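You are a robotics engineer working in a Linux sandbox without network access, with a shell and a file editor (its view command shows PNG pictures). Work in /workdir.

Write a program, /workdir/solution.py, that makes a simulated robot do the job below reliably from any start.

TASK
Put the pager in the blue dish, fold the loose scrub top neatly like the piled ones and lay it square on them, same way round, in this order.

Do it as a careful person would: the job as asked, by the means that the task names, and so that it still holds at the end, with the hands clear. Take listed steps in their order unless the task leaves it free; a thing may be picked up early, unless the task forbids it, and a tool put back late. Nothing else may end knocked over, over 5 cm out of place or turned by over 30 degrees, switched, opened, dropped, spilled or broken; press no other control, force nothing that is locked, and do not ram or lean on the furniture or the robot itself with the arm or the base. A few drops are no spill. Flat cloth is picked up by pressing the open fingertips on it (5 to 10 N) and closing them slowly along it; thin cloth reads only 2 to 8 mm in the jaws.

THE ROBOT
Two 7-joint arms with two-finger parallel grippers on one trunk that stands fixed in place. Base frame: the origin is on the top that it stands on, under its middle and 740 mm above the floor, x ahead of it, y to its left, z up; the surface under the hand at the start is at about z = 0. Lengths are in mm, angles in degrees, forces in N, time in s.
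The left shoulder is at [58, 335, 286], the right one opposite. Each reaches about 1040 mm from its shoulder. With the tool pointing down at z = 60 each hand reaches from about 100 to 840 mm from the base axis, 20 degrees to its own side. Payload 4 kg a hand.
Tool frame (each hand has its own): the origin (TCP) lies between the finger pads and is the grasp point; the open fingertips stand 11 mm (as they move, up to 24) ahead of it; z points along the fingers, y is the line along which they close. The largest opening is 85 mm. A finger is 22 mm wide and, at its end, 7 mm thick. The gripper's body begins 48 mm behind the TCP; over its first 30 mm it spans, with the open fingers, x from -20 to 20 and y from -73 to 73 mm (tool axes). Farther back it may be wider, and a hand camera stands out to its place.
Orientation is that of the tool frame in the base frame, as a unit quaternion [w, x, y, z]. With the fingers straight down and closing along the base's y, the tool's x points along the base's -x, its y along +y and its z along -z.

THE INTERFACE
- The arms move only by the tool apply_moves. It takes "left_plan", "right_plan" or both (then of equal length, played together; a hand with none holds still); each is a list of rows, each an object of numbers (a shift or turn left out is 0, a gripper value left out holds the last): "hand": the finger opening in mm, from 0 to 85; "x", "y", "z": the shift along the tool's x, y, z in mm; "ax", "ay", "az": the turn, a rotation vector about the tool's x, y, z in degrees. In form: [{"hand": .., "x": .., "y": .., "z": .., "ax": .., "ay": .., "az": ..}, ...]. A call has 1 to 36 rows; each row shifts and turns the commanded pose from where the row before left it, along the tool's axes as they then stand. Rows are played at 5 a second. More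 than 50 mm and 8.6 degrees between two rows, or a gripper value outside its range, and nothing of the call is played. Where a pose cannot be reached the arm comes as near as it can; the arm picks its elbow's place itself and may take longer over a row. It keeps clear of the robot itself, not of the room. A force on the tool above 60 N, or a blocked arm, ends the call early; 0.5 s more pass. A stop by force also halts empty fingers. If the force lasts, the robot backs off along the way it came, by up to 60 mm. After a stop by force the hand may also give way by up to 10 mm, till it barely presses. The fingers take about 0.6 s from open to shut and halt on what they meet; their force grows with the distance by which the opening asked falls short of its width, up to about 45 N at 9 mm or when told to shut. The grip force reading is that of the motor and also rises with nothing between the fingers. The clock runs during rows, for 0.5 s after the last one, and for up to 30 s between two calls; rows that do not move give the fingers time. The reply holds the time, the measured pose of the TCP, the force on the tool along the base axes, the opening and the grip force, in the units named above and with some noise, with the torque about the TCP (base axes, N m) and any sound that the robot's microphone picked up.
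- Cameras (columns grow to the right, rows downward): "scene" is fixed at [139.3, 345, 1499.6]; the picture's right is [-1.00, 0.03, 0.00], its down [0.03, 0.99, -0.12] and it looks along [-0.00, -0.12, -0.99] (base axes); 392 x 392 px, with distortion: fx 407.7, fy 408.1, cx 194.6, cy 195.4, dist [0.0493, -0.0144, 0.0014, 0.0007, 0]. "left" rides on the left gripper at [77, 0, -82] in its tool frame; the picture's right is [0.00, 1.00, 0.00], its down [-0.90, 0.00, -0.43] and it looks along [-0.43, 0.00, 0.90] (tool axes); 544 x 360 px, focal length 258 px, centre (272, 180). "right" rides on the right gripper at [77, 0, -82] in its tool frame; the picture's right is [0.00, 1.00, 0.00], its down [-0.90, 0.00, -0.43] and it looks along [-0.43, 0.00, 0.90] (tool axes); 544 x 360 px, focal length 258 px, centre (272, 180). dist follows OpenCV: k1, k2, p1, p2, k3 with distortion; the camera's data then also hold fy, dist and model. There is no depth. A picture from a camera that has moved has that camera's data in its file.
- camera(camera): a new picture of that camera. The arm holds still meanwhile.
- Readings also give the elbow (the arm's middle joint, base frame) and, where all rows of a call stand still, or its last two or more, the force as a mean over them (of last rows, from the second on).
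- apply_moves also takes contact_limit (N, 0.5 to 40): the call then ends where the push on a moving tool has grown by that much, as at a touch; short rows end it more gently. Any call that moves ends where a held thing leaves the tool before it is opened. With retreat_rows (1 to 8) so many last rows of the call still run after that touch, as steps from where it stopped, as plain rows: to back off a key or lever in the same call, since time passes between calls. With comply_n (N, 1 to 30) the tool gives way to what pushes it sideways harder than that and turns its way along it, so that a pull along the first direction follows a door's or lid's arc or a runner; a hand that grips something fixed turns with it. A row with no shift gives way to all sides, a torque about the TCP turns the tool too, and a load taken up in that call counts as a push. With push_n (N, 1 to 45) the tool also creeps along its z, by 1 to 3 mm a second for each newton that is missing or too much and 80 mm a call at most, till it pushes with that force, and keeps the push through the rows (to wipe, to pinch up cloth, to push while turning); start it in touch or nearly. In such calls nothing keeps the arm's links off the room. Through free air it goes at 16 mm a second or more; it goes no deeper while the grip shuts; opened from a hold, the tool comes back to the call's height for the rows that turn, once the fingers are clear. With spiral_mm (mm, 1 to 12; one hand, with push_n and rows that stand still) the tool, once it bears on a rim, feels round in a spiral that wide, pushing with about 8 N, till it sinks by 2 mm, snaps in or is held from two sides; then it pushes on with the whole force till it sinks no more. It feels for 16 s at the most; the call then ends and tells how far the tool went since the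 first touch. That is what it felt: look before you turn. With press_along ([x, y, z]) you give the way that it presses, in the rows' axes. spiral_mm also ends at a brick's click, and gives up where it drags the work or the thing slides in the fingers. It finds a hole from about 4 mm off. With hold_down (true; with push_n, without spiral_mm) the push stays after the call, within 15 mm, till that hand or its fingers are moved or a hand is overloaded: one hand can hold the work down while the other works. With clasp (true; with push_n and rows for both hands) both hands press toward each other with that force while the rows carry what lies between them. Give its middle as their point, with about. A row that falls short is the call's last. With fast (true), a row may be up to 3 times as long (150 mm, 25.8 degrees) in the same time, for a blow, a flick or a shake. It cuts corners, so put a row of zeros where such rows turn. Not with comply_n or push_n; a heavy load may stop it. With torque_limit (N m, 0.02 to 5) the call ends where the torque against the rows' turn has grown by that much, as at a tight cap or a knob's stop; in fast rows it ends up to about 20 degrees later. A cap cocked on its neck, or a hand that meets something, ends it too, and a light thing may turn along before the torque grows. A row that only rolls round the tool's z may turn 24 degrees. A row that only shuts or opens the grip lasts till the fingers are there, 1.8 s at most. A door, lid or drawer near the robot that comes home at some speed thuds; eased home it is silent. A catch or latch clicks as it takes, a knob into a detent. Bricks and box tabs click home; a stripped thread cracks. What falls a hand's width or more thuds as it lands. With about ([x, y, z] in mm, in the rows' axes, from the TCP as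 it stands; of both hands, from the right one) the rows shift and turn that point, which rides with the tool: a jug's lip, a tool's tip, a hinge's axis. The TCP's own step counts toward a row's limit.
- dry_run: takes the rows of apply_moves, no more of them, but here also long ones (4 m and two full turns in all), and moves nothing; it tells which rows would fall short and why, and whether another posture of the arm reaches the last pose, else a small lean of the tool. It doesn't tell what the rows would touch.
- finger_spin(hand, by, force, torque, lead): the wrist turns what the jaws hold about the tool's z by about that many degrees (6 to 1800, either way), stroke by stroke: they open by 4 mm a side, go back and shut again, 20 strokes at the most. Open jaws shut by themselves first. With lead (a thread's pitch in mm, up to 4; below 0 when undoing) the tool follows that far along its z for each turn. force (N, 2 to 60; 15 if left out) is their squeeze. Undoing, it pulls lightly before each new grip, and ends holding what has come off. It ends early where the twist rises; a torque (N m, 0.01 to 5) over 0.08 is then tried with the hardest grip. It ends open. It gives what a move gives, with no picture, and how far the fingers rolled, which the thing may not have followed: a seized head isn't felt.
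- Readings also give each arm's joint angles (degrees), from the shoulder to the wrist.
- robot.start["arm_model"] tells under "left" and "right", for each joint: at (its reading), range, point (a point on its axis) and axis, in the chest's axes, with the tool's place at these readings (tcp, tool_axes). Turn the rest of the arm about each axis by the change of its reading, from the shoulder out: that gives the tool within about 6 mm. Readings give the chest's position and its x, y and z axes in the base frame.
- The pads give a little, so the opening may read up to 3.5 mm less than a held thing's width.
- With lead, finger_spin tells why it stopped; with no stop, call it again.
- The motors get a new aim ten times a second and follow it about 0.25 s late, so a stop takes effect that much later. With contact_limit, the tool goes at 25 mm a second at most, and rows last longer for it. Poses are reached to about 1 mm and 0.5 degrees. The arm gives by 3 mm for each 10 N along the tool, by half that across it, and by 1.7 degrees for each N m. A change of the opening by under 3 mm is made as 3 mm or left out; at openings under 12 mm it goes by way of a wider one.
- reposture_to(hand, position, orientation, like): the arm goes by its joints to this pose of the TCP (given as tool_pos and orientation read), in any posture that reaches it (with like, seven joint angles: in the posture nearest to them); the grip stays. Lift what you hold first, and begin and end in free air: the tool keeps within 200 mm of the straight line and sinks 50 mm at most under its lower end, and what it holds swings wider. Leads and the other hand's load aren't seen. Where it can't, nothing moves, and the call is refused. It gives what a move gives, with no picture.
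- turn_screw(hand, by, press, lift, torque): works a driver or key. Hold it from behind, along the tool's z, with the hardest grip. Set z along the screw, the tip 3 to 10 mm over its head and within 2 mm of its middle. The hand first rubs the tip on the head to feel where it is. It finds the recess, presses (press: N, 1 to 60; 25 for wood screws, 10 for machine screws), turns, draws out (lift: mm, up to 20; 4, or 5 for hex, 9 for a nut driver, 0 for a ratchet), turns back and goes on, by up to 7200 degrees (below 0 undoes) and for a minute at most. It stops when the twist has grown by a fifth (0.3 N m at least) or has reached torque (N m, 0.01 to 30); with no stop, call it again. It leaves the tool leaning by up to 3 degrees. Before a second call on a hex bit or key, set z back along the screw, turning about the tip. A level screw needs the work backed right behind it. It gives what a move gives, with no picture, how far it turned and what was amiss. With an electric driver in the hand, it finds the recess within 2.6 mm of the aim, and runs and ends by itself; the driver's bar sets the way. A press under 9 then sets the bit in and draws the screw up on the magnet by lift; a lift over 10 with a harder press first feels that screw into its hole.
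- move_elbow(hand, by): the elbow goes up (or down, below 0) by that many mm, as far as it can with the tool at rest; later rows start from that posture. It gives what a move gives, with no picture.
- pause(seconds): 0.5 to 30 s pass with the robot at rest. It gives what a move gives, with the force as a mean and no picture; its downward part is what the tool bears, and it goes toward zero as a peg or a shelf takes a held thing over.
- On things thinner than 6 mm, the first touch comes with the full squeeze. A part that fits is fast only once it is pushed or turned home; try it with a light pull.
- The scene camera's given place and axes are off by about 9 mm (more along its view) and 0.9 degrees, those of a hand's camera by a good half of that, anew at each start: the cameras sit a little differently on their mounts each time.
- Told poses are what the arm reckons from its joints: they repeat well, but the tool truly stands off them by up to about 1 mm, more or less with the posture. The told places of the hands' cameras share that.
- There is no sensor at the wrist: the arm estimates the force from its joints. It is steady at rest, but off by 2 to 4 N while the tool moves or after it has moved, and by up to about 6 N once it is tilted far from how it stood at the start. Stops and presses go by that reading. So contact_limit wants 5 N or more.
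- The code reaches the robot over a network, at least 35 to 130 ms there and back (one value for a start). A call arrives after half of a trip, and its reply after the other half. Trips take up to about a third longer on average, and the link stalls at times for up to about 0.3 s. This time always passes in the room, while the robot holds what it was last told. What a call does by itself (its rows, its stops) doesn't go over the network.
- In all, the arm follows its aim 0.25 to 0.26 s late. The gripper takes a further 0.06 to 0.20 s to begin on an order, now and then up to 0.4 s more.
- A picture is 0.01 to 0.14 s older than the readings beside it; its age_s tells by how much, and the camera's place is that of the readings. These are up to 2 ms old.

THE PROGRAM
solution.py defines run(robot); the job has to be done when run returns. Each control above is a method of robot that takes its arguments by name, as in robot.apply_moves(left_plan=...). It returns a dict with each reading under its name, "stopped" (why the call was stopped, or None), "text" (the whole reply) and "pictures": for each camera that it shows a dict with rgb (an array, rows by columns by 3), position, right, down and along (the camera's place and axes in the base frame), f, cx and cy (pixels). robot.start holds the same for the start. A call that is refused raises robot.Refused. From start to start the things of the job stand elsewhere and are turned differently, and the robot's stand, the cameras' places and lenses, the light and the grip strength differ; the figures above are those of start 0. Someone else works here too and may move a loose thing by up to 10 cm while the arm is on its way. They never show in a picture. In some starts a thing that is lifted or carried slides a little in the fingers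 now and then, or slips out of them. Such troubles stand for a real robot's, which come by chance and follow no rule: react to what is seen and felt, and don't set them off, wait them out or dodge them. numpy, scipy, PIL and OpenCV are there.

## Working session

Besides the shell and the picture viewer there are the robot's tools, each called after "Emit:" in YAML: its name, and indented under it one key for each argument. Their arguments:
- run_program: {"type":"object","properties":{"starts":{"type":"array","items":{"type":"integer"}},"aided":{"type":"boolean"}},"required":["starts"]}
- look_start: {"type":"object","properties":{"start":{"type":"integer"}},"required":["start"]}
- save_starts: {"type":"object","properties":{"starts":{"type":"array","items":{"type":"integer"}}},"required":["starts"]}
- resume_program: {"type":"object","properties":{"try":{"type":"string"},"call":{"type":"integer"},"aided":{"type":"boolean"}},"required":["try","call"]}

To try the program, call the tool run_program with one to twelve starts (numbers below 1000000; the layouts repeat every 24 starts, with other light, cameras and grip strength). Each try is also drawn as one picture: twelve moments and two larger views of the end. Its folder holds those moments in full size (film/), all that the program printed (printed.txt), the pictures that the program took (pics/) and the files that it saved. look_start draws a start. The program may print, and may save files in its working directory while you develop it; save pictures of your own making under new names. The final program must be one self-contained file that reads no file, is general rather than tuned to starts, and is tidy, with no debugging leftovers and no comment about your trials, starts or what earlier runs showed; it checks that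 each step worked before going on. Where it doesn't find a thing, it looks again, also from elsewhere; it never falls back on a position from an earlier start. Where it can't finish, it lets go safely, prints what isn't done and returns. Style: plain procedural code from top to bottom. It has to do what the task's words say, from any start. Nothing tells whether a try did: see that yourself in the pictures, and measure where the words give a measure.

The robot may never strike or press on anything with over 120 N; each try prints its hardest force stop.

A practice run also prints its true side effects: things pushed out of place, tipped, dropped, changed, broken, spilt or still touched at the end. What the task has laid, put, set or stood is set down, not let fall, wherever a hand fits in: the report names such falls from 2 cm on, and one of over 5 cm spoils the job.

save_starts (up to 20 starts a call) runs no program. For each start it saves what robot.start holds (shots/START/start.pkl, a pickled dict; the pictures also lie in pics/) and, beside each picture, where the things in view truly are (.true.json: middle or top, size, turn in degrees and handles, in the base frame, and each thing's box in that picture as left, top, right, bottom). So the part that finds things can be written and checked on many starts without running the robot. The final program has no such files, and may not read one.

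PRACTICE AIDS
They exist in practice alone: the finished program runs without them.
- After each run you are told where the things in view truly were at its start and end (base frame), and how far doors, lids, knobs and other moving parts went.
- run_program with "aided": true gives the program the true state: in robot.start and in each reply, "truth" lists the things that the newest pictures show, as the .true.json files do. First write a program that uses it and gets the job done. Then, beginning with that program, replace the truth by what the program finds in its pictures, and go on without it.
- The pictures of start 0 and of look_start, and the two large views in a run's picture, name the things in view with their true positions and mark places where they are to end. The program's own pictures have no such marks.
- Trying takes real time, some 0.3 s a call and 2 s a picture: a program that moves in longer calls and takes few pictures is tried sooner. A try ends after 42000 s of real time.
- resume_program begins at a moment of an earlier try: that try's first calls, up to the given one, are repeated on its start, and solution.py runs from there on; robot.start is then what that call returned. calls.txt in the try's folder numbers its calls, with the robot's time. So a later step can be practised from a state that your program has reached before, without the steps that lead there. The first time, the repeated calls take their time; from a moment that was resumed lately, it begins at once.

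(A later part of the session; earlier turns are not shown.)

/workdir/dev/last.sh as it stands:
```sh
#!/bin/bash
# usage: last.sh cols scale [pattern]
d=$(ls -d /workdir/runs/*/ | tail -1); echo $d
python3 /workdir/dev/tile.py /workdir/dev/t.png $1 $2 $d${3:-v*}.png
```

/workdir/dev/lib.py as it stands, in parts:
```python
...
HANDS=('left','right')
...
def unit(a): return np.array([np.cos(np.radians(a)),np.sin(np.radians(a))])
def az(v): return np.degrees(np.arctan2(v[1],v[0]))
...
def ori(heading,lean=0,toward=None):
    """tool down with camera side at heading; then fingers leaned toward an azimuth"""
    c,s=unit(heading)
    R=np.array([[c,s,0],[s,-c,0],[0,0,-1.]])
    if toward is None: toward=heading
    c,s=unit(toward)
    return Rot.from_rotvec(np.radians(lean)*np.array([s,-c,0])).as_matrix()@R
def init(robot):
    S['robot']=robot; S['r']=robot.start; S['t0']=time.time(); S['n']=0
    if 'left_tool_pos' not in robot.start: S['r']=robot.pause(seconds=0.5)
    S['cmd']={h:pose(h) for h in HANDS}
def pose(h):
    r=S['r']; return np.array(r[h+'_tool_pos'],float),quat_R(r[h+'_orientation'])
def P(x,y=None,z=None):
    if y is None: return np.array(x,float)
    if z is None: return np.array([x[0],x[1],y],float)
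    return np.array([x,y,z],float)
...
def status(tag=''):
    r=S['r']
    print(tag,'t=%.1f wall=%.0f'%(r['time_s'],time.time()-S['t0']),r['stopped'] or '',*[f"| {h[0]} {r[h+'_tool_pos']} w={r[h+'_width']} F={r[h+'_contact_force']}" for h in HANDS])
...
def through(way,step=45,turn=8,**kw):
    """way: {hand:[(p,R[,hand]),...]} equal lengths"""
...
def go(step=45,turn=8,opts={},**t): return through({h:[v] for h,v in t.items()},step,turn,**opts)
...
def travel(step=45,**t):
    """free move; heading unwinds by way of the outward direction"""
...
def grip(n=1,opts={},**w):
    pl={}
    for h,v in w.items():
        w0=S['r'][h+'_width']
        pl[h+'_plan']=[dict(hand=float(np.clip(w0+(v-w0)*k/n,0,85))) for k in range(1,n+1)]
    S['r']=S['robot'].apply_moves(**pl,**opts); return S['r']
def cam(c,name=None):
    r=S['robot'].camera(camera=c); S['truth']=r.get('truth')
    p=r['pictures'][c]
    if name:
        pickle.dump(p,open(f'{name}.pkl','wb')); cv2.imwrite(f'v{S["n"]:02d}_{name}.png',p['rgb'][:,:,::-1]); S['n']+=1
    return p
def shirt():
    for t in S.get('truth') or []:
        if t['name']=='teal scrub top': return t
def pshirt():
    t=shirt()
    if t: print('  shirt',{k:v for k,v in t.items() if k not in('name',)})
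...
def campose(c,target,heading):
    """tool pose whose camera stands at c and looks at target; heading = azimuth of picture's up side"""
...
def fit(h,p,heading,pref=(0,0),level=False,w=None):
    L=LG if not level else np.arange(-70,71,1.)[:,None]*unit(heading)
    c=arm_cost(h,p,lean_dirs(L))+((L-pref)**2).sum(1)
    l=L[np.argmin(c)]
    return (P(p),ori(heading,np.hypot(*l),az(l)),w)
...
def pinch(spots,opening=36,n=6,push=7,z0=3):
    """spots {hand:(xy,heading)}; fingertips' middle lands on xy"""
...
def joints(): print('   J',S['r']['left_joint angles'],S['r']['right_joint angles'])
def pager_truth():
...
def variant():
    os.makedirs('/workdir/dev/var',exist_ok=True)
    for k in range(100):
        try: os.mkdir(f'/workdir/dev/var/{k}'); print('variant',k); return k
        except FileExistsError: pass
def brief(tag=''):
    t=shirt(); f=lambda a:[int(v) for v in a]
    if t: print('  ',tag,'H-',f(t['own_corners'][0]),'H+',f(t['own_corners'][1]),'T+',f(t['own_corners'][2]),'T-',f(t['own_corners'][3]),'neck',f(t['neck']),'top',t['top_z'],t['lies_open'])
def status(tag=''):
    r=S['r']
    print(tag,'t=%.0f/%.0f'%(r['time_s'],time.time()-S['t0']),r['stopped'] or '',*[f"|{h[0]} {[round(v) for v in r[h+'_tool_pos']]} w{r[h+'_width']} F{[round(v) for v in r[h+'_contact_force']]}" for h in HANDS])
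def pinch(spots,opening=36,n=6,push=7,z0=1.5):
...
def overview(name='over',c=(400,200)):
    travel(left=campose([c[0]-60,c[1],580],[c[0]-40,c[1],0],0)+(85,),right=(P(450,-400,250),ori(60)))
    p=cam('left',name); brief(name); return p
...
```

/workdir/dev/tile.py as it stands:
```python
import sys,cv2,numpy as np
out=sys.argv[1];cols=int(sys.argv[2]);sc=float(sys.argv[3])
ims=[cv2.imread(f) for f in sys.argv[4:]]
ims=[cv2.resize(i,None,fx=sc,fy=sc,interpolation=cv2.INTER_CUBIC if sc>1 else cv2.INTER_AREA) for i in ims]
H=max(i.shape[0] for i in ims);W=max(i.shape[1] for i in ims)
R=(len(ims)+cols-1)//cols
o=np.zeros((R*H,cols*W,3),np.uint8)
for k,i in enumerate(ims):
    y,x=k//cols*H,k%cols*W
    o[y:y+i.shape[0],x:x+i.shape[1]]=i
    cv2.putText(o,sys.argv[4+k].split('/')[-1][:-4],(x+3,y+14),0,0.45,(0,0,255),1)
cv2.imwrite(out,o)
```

View /workdir/dev/t.png

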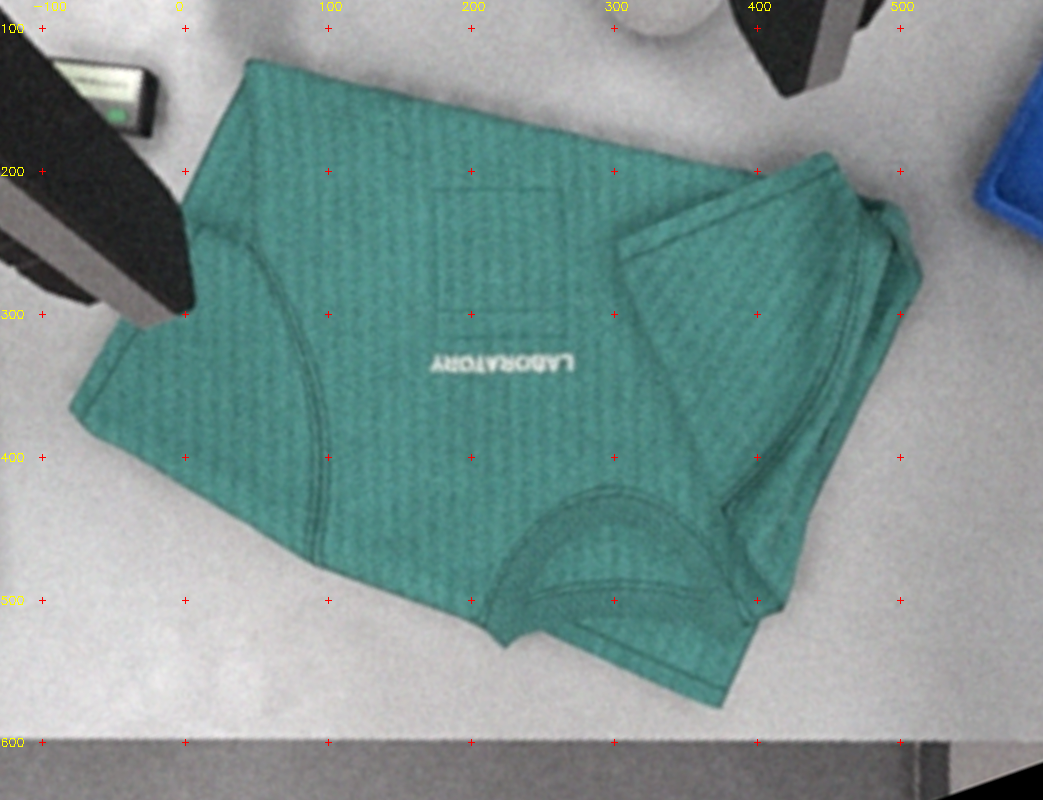

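```bash
cd /workdir; cp solution.py dev/exp_tent2.py
cat > solution.py <<'E'
import sys; sys.path.insert(0,'/workdir/dev')
from lib import *
def run(robot):
    init(robot); var=variant()
    pager_truth()
    sp,u,v=[((321,350),300,105),((415,388),222,65)][var]
    ys=-160+20+v; yh=-160+20+640
    travel(left=(P(548,363,200),ori(-25)),right=(P(300,150,200),ori(148)))
    pinch({'left':((548,363),-25)},z0=-1)
    pinch({'right':(sp,148)},z0=6)
    cam('left','l'); cam('right','r')
    du=u-226
    F=lambda l,r:(fit('left',P(l[:3]),l[3]),fit('right',P(r[:3]),r[3]))
    def run_(pts,step=35):
        W=[F(*q) for q in pts]
        through({'left':[w[0] for w in W],'right':[w[1] for w in W]},step=step); status()
    run_([((548,363,35,-25),(380,330,200,130)),((545,430,120,20),(430,150,400,110)),((520,yh-20,400,70),(480,ys+20,470+du,90)),((520,yh,520,90),(520,ys,520+du,90))])
    cam('scene','hang'); cam('left','l'); cam('right','r'); brief()
    run_([((690,yh,430,90),(690,ys,430+du,90))])
    cam('scene','out'); cam('left','l'); brief()
    xc=340; hs=150+du; s=np.sqrt(hs*hs+300*hs); loss=s-150*np.arcsinh(s/150)
    run_([((500,yh,330,90),(500,ys,330+du,90)),((195,yh,174,90),(xc-u+18+loss,ys,hs+24,90))])
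    cam('scene','in'); cam('left','l'); brief()
    a,b=65,u-18-143; x=xc-143
    run_([((x,yh,24+a,90),(x,ys,24+b,90)),((x+.7*a,yh,24+.7*a,90),(x+.7*b,ys,24+.7*b,90)),((x+a,yh,34,90),(x+b,ys,34,90))],25)
    grip(1,left=36,right=36)
    go(left=(pose('left')[0]+[0,0,80],None),right=(pose('right')[0]+[0,0,80],None))
    overview('flat',(400,190)); status()
E
rm -rf dev/var
```

```text
(no output)
```

Emit:
run_program:
  starts: [0,72]
  aided: true

```text
start 0: the program ran to its end; ended at 70 s after 34 calls; force stops 0; side effects: none; picture: runs/013_start0/film.png
truly, at the start (base frame, mm): pager middle [153.0, -58.0, 10.0], turned 83.0 degrees; dish top [181.0, 627.0, 4.0], turned 62.0 degrees; teal scrub top middle [327.0, 241.0, 7.0], its own corners (two of the hem, then the upper outer ends) [[579.0, 374.0, 2.0], [370.0, -76.0, 2.0], [387.0, -66.0, 5.0], [279.0, 303.0, 9.0]], the middle of its top edge [513.0, 298.0, 6.0], 49% lying open; blue dish middle [181.0, 627.0, 13.0], turned 62.0 degrees; folded teal scrub top middle [349.0, -310.0, 49.0], turned 95.0 degrees; folded teal scrub top middle [340.0, -312.0, 29.0], turned 96.0 degrees; folded teal scrub top middle [334.0, -316.0, 9.0], turned 93.0 degrees
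truly, at the end (base frame, mm): pager middle [180.0, 630.0, 14.0], turned -118.0 degrees; dish top [181.0, 627.0, 4.0], turned 62.0 degrees; teal scrub top middle [308.0, 117.0, 17.0], its own corners (two of the hem, then the upper outer ends) [[256.0, 486.0, 6.0], [453.0, 284.0, 2.0], [363.0, -23.0, 1.0], [292.0, -36.0, 45.0]], the middle of its top edge [352.0, -67.0, 12.0], 36% lying open; long red sample tube middle [497.0, -545.0, 59.0], turned 90.0 degrees; folded teal scrub top middle [349.0, -310.0, 49.0], turned 95.0 degrees; folded teal scrub top middle [340.0, -312.0, 29.0], turned 96.0 degrees; short yellow sample tube middle [497.0, -583.0, 46.0], turned 90.0 degrees; folded teal scrub top middle [334.0, -316.0, 9.0], turned 93.0 degrees; short yellow sample tube middle [497.0, -621.0, 46.0], turned 90.0 degrees; long red sample tube middle [497.0, -659.0, 59.0], turned 90.0 degrees; rotor cross middle [342.0, -670.0, 23.0], turned 90.0 degrees
variant 0
pager t=13/11  |l [153, -57, 120] w46.0 F[0, -2, 1] |r [400, -351, 250] w85.2 F[1, 2, 0]
dish t=24/23  |l [181, 627, 150] w62.4 F[-1, -2, 2] |r [400, -350, 250] w85.2 F[1, 2, 0]
down t=31/36  |l [550, 362, 25] w36.4 F[-2, 0, 11] |r [302, 150, 198] w85.2 F[0, 0, 1]
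pinch t=40/132  |l [550, 362, 26] w2.9 F[0, -2, 7] |r [302, 150, 198] w85.2 F[0, 0, 1]
down t=43/172  |l [550, 362, 26] w2.9 F[0, -1, 7] |r [328, 346, 32] w35.5 F[-1, 0, 3]
pinch t=46/302  |l [550, 362, 26] w2.9 F[0, -2, 7] |r [327, 348, 32] w4.0 F[2, -1, 7]
   SHORT right 7.3 0.6 [36.9, 19.7, 11.4, 35.9, -7.5, 96.2, 60.7]
 t=53/597  |l [520, 502, 518] w2.4 F[0, -3, 1] |r [523, -34, 588] w3.1 F[0, 3, -2]
    H- [523, 525, 494] H+ [463, 312, 125] T+ [463, -8, 164] T- [517, -30, 527] neck [573, -63, 275] top 577.0 0.18
 t=55/647  |l [690, 501, 429] w2.4 F[1, -4, 3] |r [690, -36, 505] w3.1 F[-1, 4, -2]
    H- [696, 524, 408] H+ [640, 308, 42] T+ [651, -16, 78] T- [690, -33, 443] neck [748, -72, 195] top 494.0 0.17
 t=59/770  |l [195, 501, 172] w2.4 F[-1, -3, 3] |r [167, -35, 245] w3.1 F[-1, 2, 0]
    H- [195, 521, 147] H+ [453, 285, 2] T+ [357, -24, 1] T- [153, -42, 181] neck [344, -70, 13] top 231.0 0.42
 t=63/880  |l [262, 500, 34] w2.4 F[-1, -2, 3] |r [336, -36, 36] w3.1 F[-2, 3, 9]
   SHORT right 4.3 0.4 [49.4, 27.7, 3.8, 110.7, -2.9, 42.2, 46.0]
   flat H- [256, 486, 6] H+ [453, 284, 2] T+ [363, -23, 1] T- [292, -36, 45] neck [352, -67, 12] top 64.0 0.36
 t=70/956  |l [311, 190, 471] w85.2 F[-2, -1, 2] |r [450, -399, 249] w36.4 F[0, 1, 0]

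start 72: the program ran to its end; ended at 59 s after 34 calls; force stops 0; side effects: st top on the floor; st pager was dropped, not set down; pager was let fall 6 cm into its place; picture: runs/013_start72/film.png
truly, at the start (base frame, mm): pager middle [153.0, -58.0, 10.0], turned 83.0 degrees; dish top [181.0, 627.0, 4.0], turned 62.0 degrees; teal scrub top middle [327.0, 242.0, 7.0], its own corners (two of the hem, then the upper outer ends) [[578.0, 374.0, 2.0], [370.0, -76.0, 2.0], [387.0, -66.0, 5.0], [279.0, 303.0, 9.0]], the middle of its top edge [513.0, 298.0, 6.0], 49% lying open; folded teal scrub top middle [349.0, -310.0, 49.0], turned 95.0 degrees; folded teal scrub top middle [340.0, -312.0, 29.0], turned 96.0 degrees; folded teal scrub top middle [334.0, -316.0, 9.0], turned 93.0 degrees; blue dish middle [181.0, 627.0, 13.0], turned 62.0 degrees
truly, at the end (base frame, mm): pager middle [135.0, -42.0, 10.0], turned 55.0 degrees; dish top [181.0, 627.0, 4.0], turned 62.0 degrees; long red sample tube middle [497.0, -545.0, 59.0], turned 90.0 degrees; folded teal scrub top middle [349.0, -310.0, 49.0], turned 95.0 degrees; folded teal scrub top middle [340.0, -312.0, 29.0], turned 96.0 degrees; short yellow sample tube middle [497.0, -583.0, 46.0], turned 90.0 degrees; folded teal scrub top middle [334.0, -316.0, 9.0], turned 93.0 degrees; short yellow sample tube middle [497.0, -621.0, 46.0], turned 90.0 degrees; long red sample tube middle [497.0, -659.0, 59.0], turned 90.0 degrees; rotor cross middle [342.0, -670.0, 23.0], turned 90.0 degrees
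variant 1
   SHORT left 4.1 0.6 [73.0, 26.9, -4.2, 110.8, 3.4, 42.4, 17.1]
pager t=14/10 stopped in row 3 (left hand): the held thing left the tool; the commanded pose is now the measured one |l [153, -57, 120] w40.0 F[2, 0, -1] |r [399, -350, 250] w85.2 F[-1, 1, 0]
dish t=23/17  |l [181, 628, 151] w62.0 F[0, 0, 0] |r [400, -350, 250] w85.2 F[0, 0, 0]
down t=30/29  |l [548, 362, 25] w36.5 F[-2, 0, 8] |r [300, 150, 200] w85.2 F[-1, -1, -1]
pinch t=33/63  |l [549, 362, 26] w2.8 F[-1, 1, 7] |r [299, 150, 200] w85.2 F[-1, -1, 0]
   SHORT right 178.3 10.1 [58.0, 51.4, -6.0, 53.0, -1.2, 75.4, 86.5]
   SHORT right 213.6 10.2 [58.0, 51.3, -6.0, 53.2, -1.2, 75.3, 86.5]
down t=35/95  |l [549, 362, 26] w2.8 F[-1, 1, 7] |r [344, 236, 164] w36.5 F[-1, 0, -2]
pinch t=37/129  |l [549, 362, 26] w2.8 F[-1, 1, 7] |r [342, 237, 147] w0.0 F[0, 0, -1]
 t=44/298  |l [521, 500, 517] w2.8 F[0, 1, -2] |r [520, -75, 516] w0.0 F[-2, 1, -2]
    H- [517, 525, 488] H+ [468, 512, 45] T+ [586, 510, -218] T- [441, 418, 10] neck [603, 389, -35] top 510.0 0.11
 t=46/380  |l [690, 500, 430] w2.8 F[0, 1, 0] |r [690, -76, 426] w0.0 F[-1, 1, 0]
    H- [690, 524, 401] H+ [717, 551, -43] T+ [793, 478, -360] T- [541, 370, 6] neck [681, 504, -259] top 423.0 0.1
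 t=51/531  |l [195, 500, 172] w2.8 F[3, 0, -2] |r [196, -73, 170] w0.0 F[1, 1, -1]
    H- [188, 521, 140] H+ [616, 548, 18] T+ [675, 469, -304] T- [613, 450, -85] neck [595, 512, -217] top 162.0 0.17
 t=53/619  |l [262, 499, 34] w2.5 F[2, 0, 2] |r [258, -75, 33] w0.0 F[-1, 0, -1]
   flat H- [863, 448, -737] H+ [683, 550, -735] T+ [678, 449, -739] T- [581, 433, -696] neck [566, 545, -738] top -636.0 0.15
 t=58/711  |l [310, 190, 472] w84.8 F[-1, 1, 0] |r [452, -399, 251] w36.0 F[0, -1, -2]
```

```bash
cd /workdir; python3 dev/tile.py dev/t.png 3 1 runs/013_start0/v*.png; ls runs/013_start0
```

```text
calls.txt
film
film.png
flat.pkl
hang.pkl
in.pkl
l.pkl
out.pkl
pics
printed.txt
r.pkl
solution.py
v00_l.png
v01_r.png
v02_hang.png
v03_l.png
v04_r.png
v05_out.png
v06_l.png
v07_in.png
v08_l.png
v09_flat.png
```

View /workdir/dev/t.png

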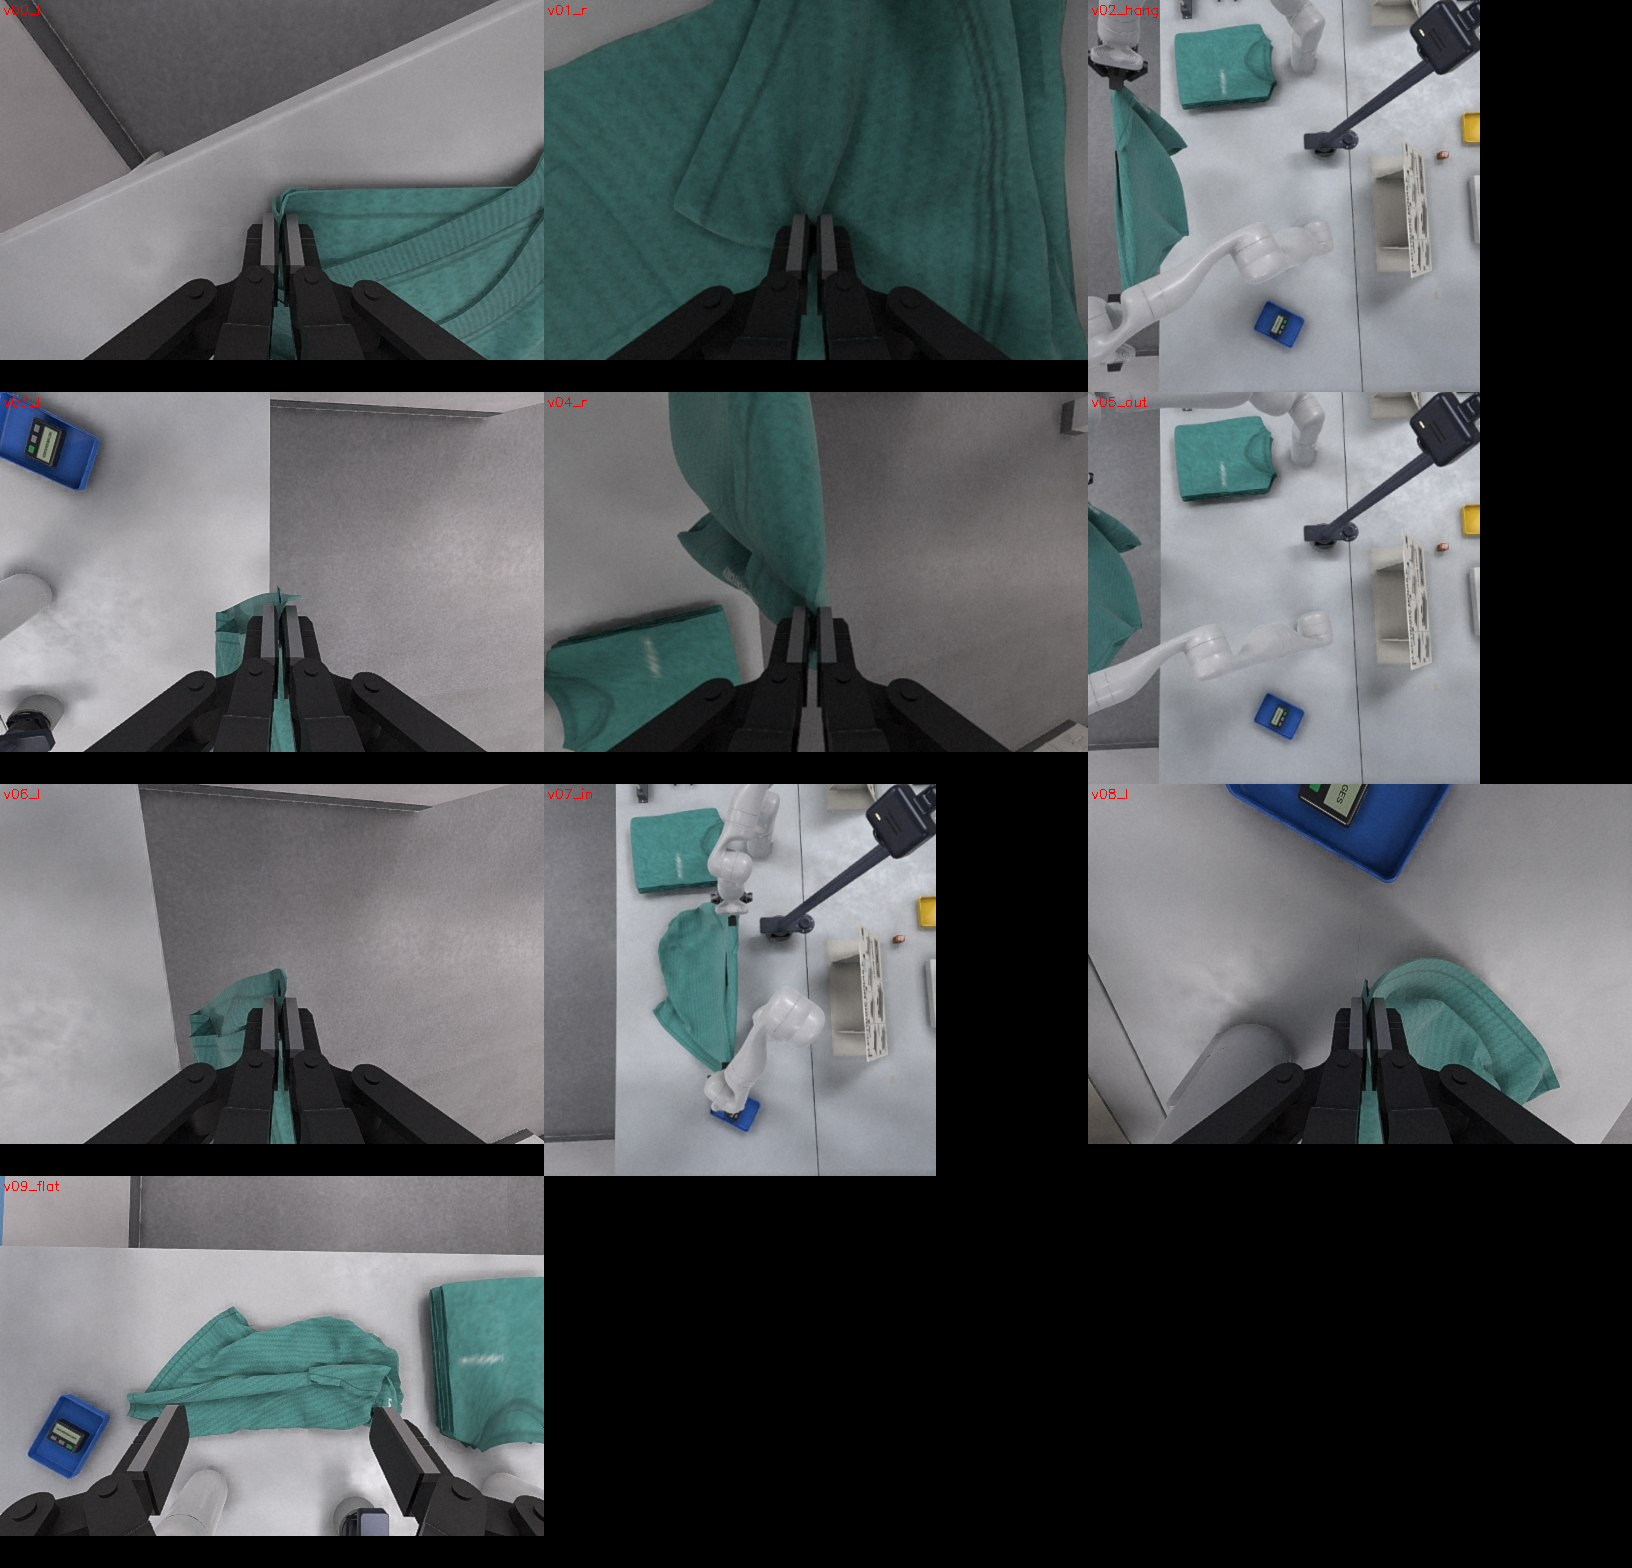

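```bash
cd /workdir; cat runs/013_start0/calls.txt | cut -c1-110 | head -16
cat > solution.py <<'E'
import sys; sys.path.insert(0,'/workdir/dev')
from lib import *
def run(robot):
    init(robot)
    sp,u,v=(295,357),295,127
    ys=-160+20+v; yh=-160+20+640
    travel(left=(P(560,500,250),ori(-25)),right=(P(300,150,200),ori(112)))
    pinch({'right':(sp,112)},z0=6)
    cam('right','r')
    through({'right':[(P(320,370,120),ori(112)),(P(370,290,220),ori(100))]},step=30); status('sleeve up')
    cam('right','r'); cam('left','l'); brief()
    pinch({'left':(np.array(shirt()['own_corners'][0][:2])+(-31,-11),-25)},z0=-1)
    du=u-226
    F=lambda l,r:(fit('left',P(l[:3]),l[3]),fit('right',P(r[:3]),r[3]))
    def run_(pts,step=35):
        W=[F(*q) for q in pts]
        through({'left':[w[0] for w in W],'right':[w[1] for w in W]},step=step); status()
    run_([((545,430,120,20),(430,150,400,90)),((520,yh-20,400,70),(480,ys+20,470+du,70)),((520,yh,520,90),(520,ys,520+du,70))])
    cam('scene','hang'); cam('right','r'); brief()
    run_([((690,yh,430,90),(690,ys,430+du,70))])
    brief()
    xc=340; hs=150+du; s=np.sqrt(hs*hs+300*hs); loss=s-150*np.arcsinh(s/150)
    run_([((500,yh,330,90),(500,ys,330+du,70)),((195,yh,174,90),(xc-u+18+loss,ys,hs+24,70))])
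    cam('scene','in'); cam('left','l'); cam('right','r'); brief()
    a,b=65,u-18-143; x=xc-143
    run_([((x,yh,24+a,90),(x,ys,24+b,80)),((x+.7*a,yh,24+.7*a,90),(x+.7*b,ys,24+.7*b,90)),((x+a,yh,34,90),(x+b,ys,34,100))],25)
    grip(1,left=36,right=36)
    go(left=(pose('left')[0]+[0,0,80],None),right=(pose('right')[0]+[0,0,80],None))
    overview('flat',(400,190)); status()
E
```

```text
1 5.4 s apply_moves
2 8.8 s apply_moves
3 9.9 s apply_moves
4 11.7 s apply_moves
5 13.1 s apply_moves
6 16.3 s apply_moves
7 19.4 s apply_moves
8 21.4 s apply_moves
9 22.6 s apply_moves
10 24.0 s apply_moves
11 28.6 s apply_moves
12 29.8 s apply_moves
13 31.4 s apply_moves
14 39.6 s apply_moves
15 41.6 s apply_moves
16 43.0 s apply_moves
```

Emit:
resume_program:
  try: "runs/013_start0"
  call: 10
  aided: true

```text
start 0: the program ran to its end; ended at 75 s after 24 calls; force stops 0; side effects: none; picture: runs/014_start0/film.png
truly, at the start (base frame, mm): pager middle [153.0, -58.0, 10.0], turned 83.0 degrees; dish top [181.0, 627.0, 4.0], turned 62.0 degrees; teal scrub top middle [327.0, 241.0, 7.0], its own corners (two of the hem, then the upper outer ends) [[579.0, 374.0, 2.0], [370.0, -76.0, 2.0], [387.0, -66.0, 5.0], [279.0, 303.0, 9.0]], the middle of its top edge [513.0, 298.0, 6.0], 49% lying open; blue dish middle [181.0, 627.0, 13.0], turned 62.0 degrees; folded teal scrub top middle [349.0, -310.0, 49.0], turned 95.0 degrees; folded teal scrub top middle [340.0, -312.0, 29.0], turned 96.0 degrees; folded teal scrub top middle [334.0, -316.0, 9.0], turned 93.0 degrees
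truly, at the end (base frame, mm): pager middle [180.0, 630.0, 14.0], turned -118.0 degrees; dish top [181.0, 627.0, 4.0], turned 62.0 degrees; teal scrub top middle [470.0, 472.0, 23.0], its own corners (two of the hem, then the upper outer ends) [[247.0, 522.0, 23.0], [488.0, 602.0, 18.0], [497.0, 369.0, 1.0], [435.0, 437.0, 24.0]], the middle of its top edge [491.0, 298.0, 2.0], 23% lying open; long red sample tube middle [497.0, -545.0, 59.0], turned 90.0 degrees; folded teal scrub top middle [349.0, -310.0, 49.0], turned 95.0 degrees; folded teal scrub top middle [340.0, -312.0, 29.0], turned 96.0 degrees; short yellow sample tube middle [497.0, -583.0, 46.0], turned 90.0 degrees; folded teal scrub top middle [334.0, -316.0, 9.0], turned 93.0 degrees; short yellow sample tube middle [497.0, -621.0, 46.0], turned 90.0 degrees; long red sample tube middle [497.0, -659.0, 59.0], turned 90.0 degrees; rotor cross middle [342.0, -670.0, 23.0], turned 90.0 degrees
down t=32/14  |l [560, 500, 249] w61.9 F[-3, -2, 3] |r [297, 356, 31] w35.5 F[0, 0, 2]
pinch t=39/231  |l [560, 500, 249] w61.9 F[-2, -2, 3] |r [297, 357, 31] w7.2 F[-1, -2, 7]
   SHORT right 167.0 12.4 [69.3, 80.7, 6.2, 2.2, -8.0, 95.3, 42.8]
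sleeve up t=41/289  |l [560, 500, 249] w61.9 F[-3, -2, 3] |r [311, 363, 82] w6.8 F[-1, 1, 1]
    H- [569, 380, 2] H+ [356, -64, 2] T+ [374, -55, 5] T- [305, 315, 48] neck [509, 303, 6] top 76.0 0.45
down t=44/387  |l [539, 370, 25] w36.4 F[0, -1, 7] |r [311, 363, 83] w6.8 F[-1, 1, 0]
pinch t=49/481  |l [539, 369, 26] w4.0 F[-2, -3, 8] |r [311, 363, 83] w6.8 F[0, 1, 1]
 t=55/576 stopped in row 25 (right hand): the held thing left the tool; the commanded pose is now the measured one |l [520, 498, 517] w4.0 F[-1, -1, 2] |r [520, -14, 589] w0.0 F[-1, 1, 0]
    H- [522, 524, 496] H+ [505, 596, 57] T+ [497, 369, 1] T- [466, 421, 23] neck [491, 298, 2] top 509.0 0.16
 t=58/616  |l [690, 500, 430] w4.0 F[0, -1, 0] |r [689, -12, 498] w0.0 F[-2, 2, -2]
    H- [522, 524, 496] H+ [505, 596, 57] T+ [497, 369, 1] T- [466, 421, 23] neck [491, 298, 2] top 509.0 0.16
 t=63/709  |l [196, 499, 174] w4.0 F[1, -1, 1] |r [169, -10, 243] w0.0 F[1, 2, 1]
    H- [194, 522, 150] H+ [486, 602, 20] T+ [497, 369, 1] T- [434, 437, 23] neck [491, 298, 2] top 163.0 0.24
 t=67/771  |l [261, 501, 35] w4.0 F[-2, 0, 8] |r [331, -13, 34] w0.0 F[1, 0, 1]
   flat H- [247, 522, 23] H+ [488, 602, 18] T+ [497, 369, 1] T- [435, 437, 24] neck [491, 298, 2] top 97.0 0.23
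 t=74/832  |l [311, 190, 472] w85.2 F[0, -2, 2] |r [452, -399, 250] w36.0 F[1, 0, 0]
```

```bash
cd /workdir; dev/last.sh 3 0.8
```

```text
/workdir/runs/014_start0/
```

View /workdir/dev/t.png

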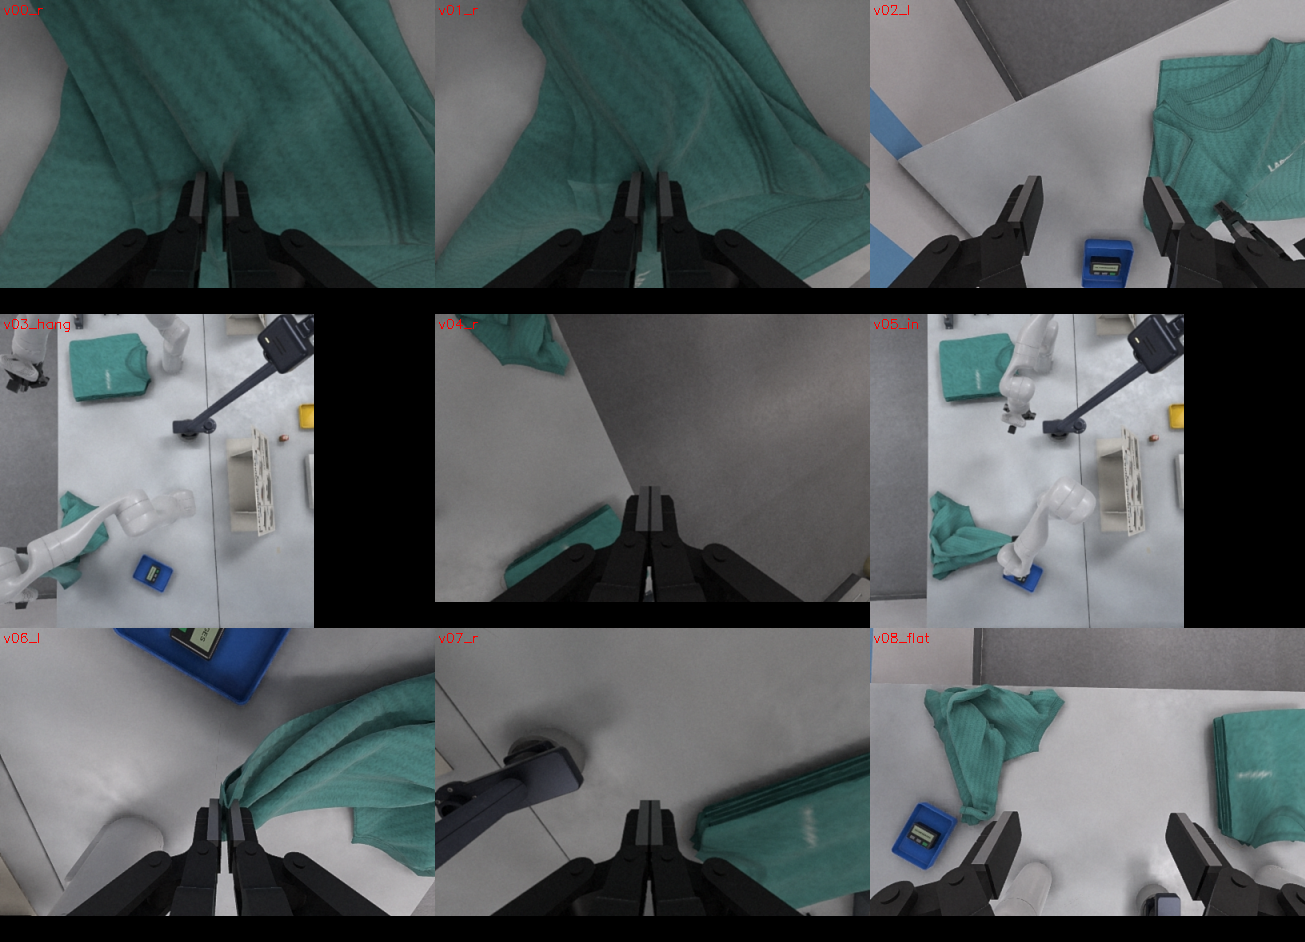

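```bash
cd /workdir; cp solution.py dev/exp_s2.py
cat > solution.py <<'E'
import sys; sys.path.insert(0,'/workdir/dev')
from lib import *
def run(robot):
    init(robot)
    xl,xr=522,264
    travel(left=(P(xl,-100,230),ori(0)),right=(P(xr,-200,230),ori(180)))
    cam('left','l');cam('right','r'); brief()
    pinch({'left':((xl,-116),0),'right':((xr,-116),180)},opening=40,push=9,z0=4,n=6)
    cam('left','l');cam('right','r')
    W=lambda pts:{'left':[fit('left',P(xl,y,h+24),0) for y,h in pts],'right':[fit('right',P(xr,y,h+24),180,pref=(0,a)) for (y,h),a in zip(pts,[np.clip((y+100)/8,0,40) for y,h in pts])]}
    through(W([(-110,100),(-160,400),(-170,585)]),step=40); status('up'); cam('left','l'); cam('right','r'); brief(); joints()
    y0=shirt()['neck'][1]+20
    through(W([(y0+80,580),(y0+220,520),(y0+370,330),(y0+360,300)]),step=45); status('over'); cam('left','l'); cam('right','r'); brief(); joints()
    y0=shirt()['neck'][1]-20
    through(W([(y0+340,295),(y0+250,265),(y0+130,170),(y0+80,70),(y0+70,14)]),step=35); status('laid'); brief()
    grip(1,left=40,right=40)
    go(left=(pose('left')[0]+P(0,0,80),None),right=(pose('right')[0]+P(0,0,80),None))
    overview('packet',(400,100)); pshirt()
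E
```

```text
(no output)
```

Emit:
resume_program:
  try: "runs/010_start0"
  call: 57
  aided: true

```text
start 0: the program ran to its end; ended at 152 s after 19 calls; force stops 0; side effects: none; picture: runs/015_start0/film.png
truly, at the start (base frame, mm): pager middle [153.0, -58.0, 10.0], turned 83.0 degrees; dish top [181.0, 627.0, 4.0], turned 62.0 degrees; teal scrub top middle [327.0, 241.0, 7.0], its own corners (two of the hem, then the upper outer ends) [[579.0, 374.0, 2.0], [370.0, -76.0, 2.0], [387.0, -66.0, 5.0], [279.0, 303.0, 9.0]], the middle of its top edge [513.0, 298.0, 6.0], 49% lying open; blue dish middle [181.0, 627.0, 13.0], turned 62.0 degrees; folded teal scrub top middle [349.0, -310.0, 49.0], turned 95.0 degrees; folded teal scrub top middle [340.0, -312.0, 29.0], turned 96.0 degrees; folded teal scrub top middle [334.0, -316.0, 9.0], turned 93.0 degrees
truly, at the end (base frame, mm): pager middle [181.0, 629.0, 14.0], turned -118.0 degrees; dish top [181.0, 627.0, 4.0], turned 62.0 degrees; teal scrub top middle [379.0, 177.0, 14.0], its own corners (two of the hem, then the upper outer ends) [[257.0, 72.0, 3.0], [511.0, 76.0, 10.0], [444.0, 54.0, 16.0], [187.0, 133.0, 1.0]], the middle of its top edge [391.0, 0.0, 4.0], 33% lying open; long red sample tube middle [497.0, -545.0, 59.0], turned 90.0 degrees; folded teal scrub top middle [349.0, -309.0, 49.0], turned 96.0 degrees; folded teal scrub top middle [340.0, -311.0, 29.0], turned 97.0 degrees; short yellow sample tube middle [497.0, -583.0, 46.0], turned 90.0 degrees; folded teal scrub top middle [335.0, -316.0, 9.0], turned 95.0 degrees; short yellow sample tube middle [497.0, -621.0, 46.0], turned 90.0 degrees; long red sample tube middle [497.0, -659.0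, 59.0], turned 90.0 degrees; rotor cross middle [342.0, -670.0, 23.0], turned 90.0 degrees
    H- [308, -146, 2] H+ [447, -142, 2] T+ [332, 409, 5] T- [449, 391, 2] neck [409, 526, 2] top 22.0 0.55
   SHORT left 4.9 0.9 [29.7, 65.3, -35.4, 57.8, 34.6, 65.4, -62.1]
down t=125/20  |l [524, -116, 32] w40.8 F[-1, 0, 7] |r [265, -116, 28] w40.0 F[-1, 1, 1]
pinch t=133/181  |l [523, -116, 28] w2.4 F[0, 0, 9] |r [265, -116, 28] w6.8 F[1, 0, 9]
   SHORT left 4.1 0.3 [32.7, 30.1, -42.8, 32.9, 32.1, 76.2, -57.0]
up t=137/242  |l [525, -170, 606] w2.4 F[-1, -4, 1] |r [266, -171, 606] w2.9 F[1, 2, -2]
    H- [278, -191, 541] H+ [491, -191, 519] T+ [413, -178, 60] T- [313, -166, 36] neck [420, -55, 2] top 605.0 0.18
   J [32.7, 30.1, -42.8, 32.9, 32.1, 76.2, -57.0] [54.6, -14.6, 8.8, 65.3, 5.2, 106.8, 137.0]
over t=141/303  |l [523, 325, 323] w2.4 F[-2, -3, 0] |r [265, 326, 324] w2.9 F[1, 1, 1]
    H- [265, 327, 256] H+ [468, 310, 224] T+ [443, 56, 17] T- [187, 133, 1] neck [391, 0, 4] top 316.0 0.34
   J [-26.2, 27.1, -43.7, 75.9, 18.2, 84.3, -15.8] [65.3, 28.5, -0.7, 78.9, -24.7, 37.8, 129.2]
laid t=145/365  |l [523, 50, 38] w2.4 F[-1, 0, 3] |r [264, 51, 38] w2.9 F[0, 1, 0]
    H- [265, 327, 256] H+ [468, 310, 224] T+ [443, 56, 17] T- [187, 133, 1] neck [391, 0, 4] top 316.0 0.34
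   packet H- [257, 72, 3] H+ [511, 76, 10] T+ [444, 54, 16] T- [187, 133, 1] neck [391, 0, 4] top 52.0 0.33
  shirt {'centre': [379.0, 177.0, 14.0], 'corners': [[573.0, 31.0, 3.0], [550.0, 310.0, 18.0], [234.0, 338.0, 16.0], [163.0, 131.0, 7.0]], 'top_z': 52.0, 'own_corners': [[257.0, 72.0, 3.0], [511.0, 76.0, 10.0], [444.0, 54.0, 16.0], [187.0, 133.0, 1.0]], 'lies_open': 0.33, 'neck': [391.0, 0.0, 4.0]}
```

```bash
cd /workdir; dev/last.sh 3 0.9
```

```text
/workdir/runs/015_start0/
```

View /workdir/dev/t.png

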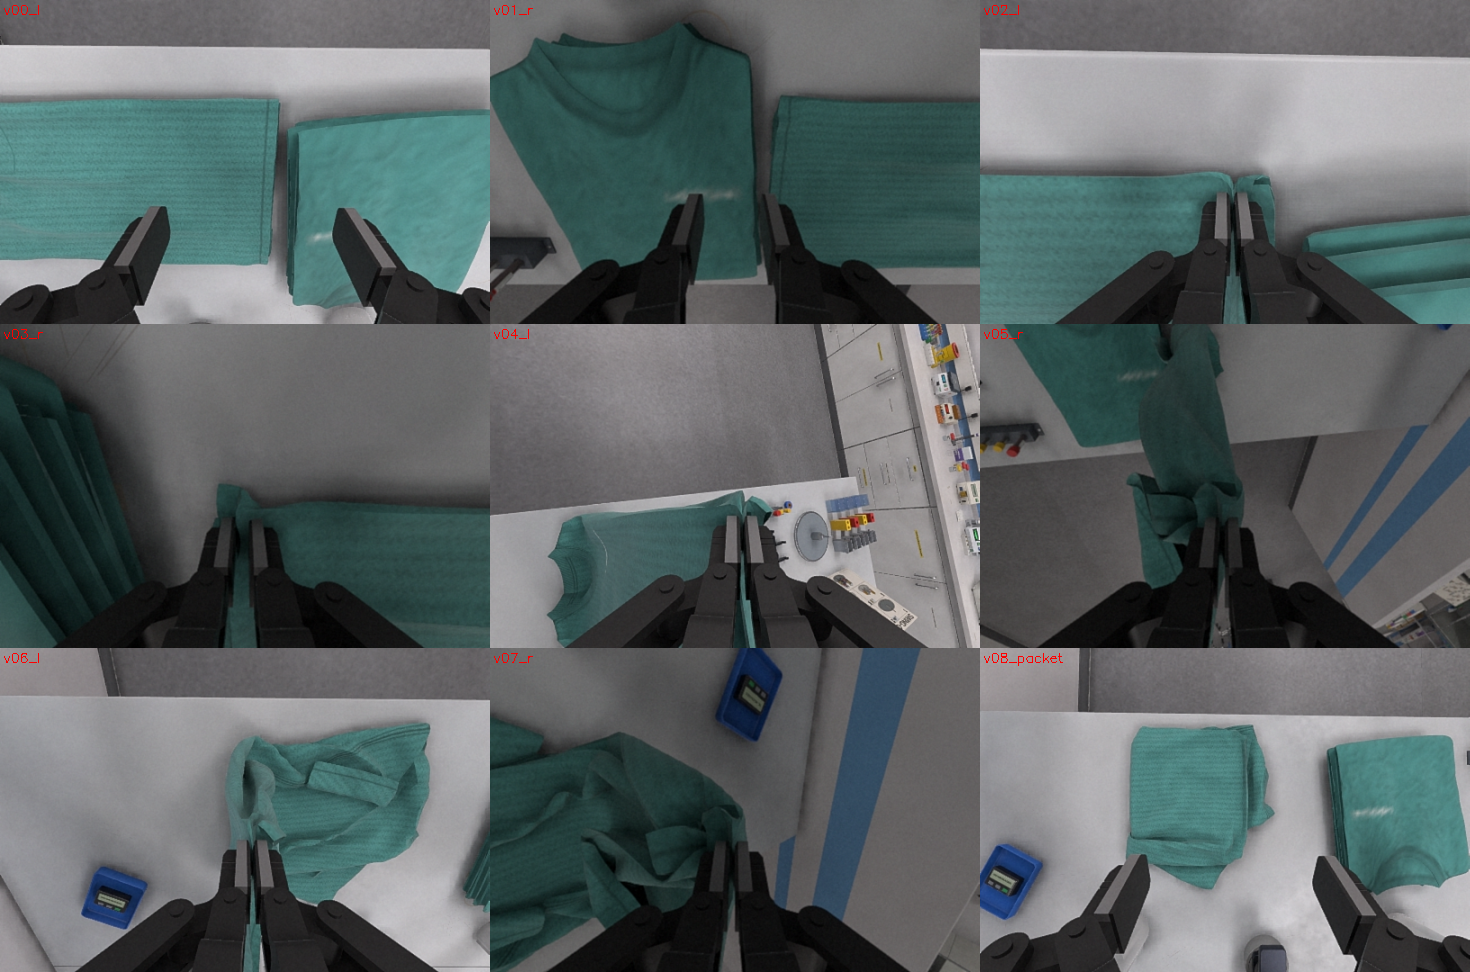

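```bash
cd /workdir; cp solution.py dev/exp_roll.py
cat >> dev/lib.py <<'E'
def rigid(A,B):
    A,B=np.array(A,float),np.array(B,float); a,b=A-A.mean(0),B-B.mean(0)
    t=np.degrees(np.arctan2((a[:,0]*b[:,1]-a[:,1]*b[:,0]).sum(),(a*b).sum())); c,s=unit(t); R=np.array([[c,-s],[s,c]])
    return (lambda p:R@(np.array(p,float)-A.mean(0))+B.mean(0)),t
def from0(t):
    return rigid([(579,374),(370,-76),(387,-66),(279,303),(513,298)],[c[:2] for c in t['own_corners']]+[t['neck'][:2]])
def both(pts,step=35,**kw):
    """pts: [((x,y,z,heading) left,(..) right),...]"""
    through({h:[fit(h,P(q[i][:3]),q[i][3]) for q in pts] for i,h in enumerate(HANDS)},step=step,**kw); status()
def letgo(w=36,d=(0,0,80)):
    grip(1,left=w,right=w); go(left=(pose('left')[0]+d,None),right=(pose('right')[0]+d,None))
E
cat > solution.py <<'E'
import sys; sys.path.insert(0,'/workdir/dev')
from lib import *
def run(robot):
    init(robot); var=variant()
    m,a=from0([t for t in robot.start['truth'] if t['name']=='teal scrub top'][0])
    pager_truth()
    travel(left=(P(450,200,150),ori(-20)),right=campose([400,-60,330],[380,0,0],120))
    pinch({'left':(m((472,108)),-20+a)})
    go(step=35,left=fit('left',P(m((450,190)),220),20)); status()
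    cam('right','r'); brief()
    c=np.array(shirt()['own_corners'][1][:2])+[-11,30]
    pinch({'right':(c,154+a)},z0=-1)
    both([((440,300,330,45),(400,-46,250,130)),((420,420,500,70),(410,-80,500,100)),((400,480,600,70),(400,-105,630,90))])
    both([((x,480,z,70),(x,-105,z+30,90)) for x,z in [(290,570),(170,450)]]+[((x,480,z,70),(x+35,-105,z,90)) for x,z in [(280,340),(575,40)]])
    letgo(40,(10,0,100))
    overview('up'); t=shirt()
    n=np.array(t['neck'][:2]); hm=(np.array(t['own_corners'][0][:2])+t['own_corners'][1][:2])/2; ev=(hm-n)/np.linalg.norm(hm-n); eu=np.array([-ev[1],ev[0]])
    print('len',np.linalg.norm(hm-n),ev,eu)
    A=n+134*eu+40*ev; B=hm+134*eu-22*ev; hd=az(-ev)
    pinch({'left':(A,hd),'right':(B,hd)})
    yl,yr=A[1]+1,A[1]-np.linalg.norm(A-B)-1
    both([((x,yl,z,90),(x,yr,z,90)) for x,z in [(520,100),(500,540),(650,520),(650,400)]])
    cam('scene','hang'); brief()
    both([((x,yl,z,90),(x,yr,z,90)) for x,z in [(450,300),(260,110),(190,33)]])
    letgo(36,(-8,0,80))
    overview('down'); t=shirt()
    n=np.array(t['neck'][:2]); H=np.array(t['own_corners'][0][:2])
    hm=H-248*np.array([1,0]); ev=(hm-n)/np.linalg.norm(hm-n); eu=np.array([-ev[1],ev[0]]); print(ev,eu)
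    A=n+268*eu+100*ev; B=H-22*eu-22*ev; hd=az(-ev)
    pinch({'left':(A,hd),'right':(B,hd)},z0=0)
    arc=lambda C,r,t:tuple(C-eu*r*(1-np.cos(np.radians(t)))*1.0)+(24+(r-18)*np.sin(np.radians(t))+(10 if t>170 else 0),90)
    pts=[]
    for t_ in (30,60,90,120,150,180):
        q=[]
        for C,r in ((A,268-143),(B,226-143)):
            k=r-18; s,c_=np.sin(np.radians(t_)),np.cos(np.radians(t_))
            q.append(tuple(C-eu*(r-k*c_))+(24+k*s*.9+(12 if t_>170 else 5),90))
        pts.append(q)
    both(pts,step=25)
    letgo(36,(0,0,80))
    overview('strip'); status()
E
rm -rf dev/var
```

```text
(no output)
```

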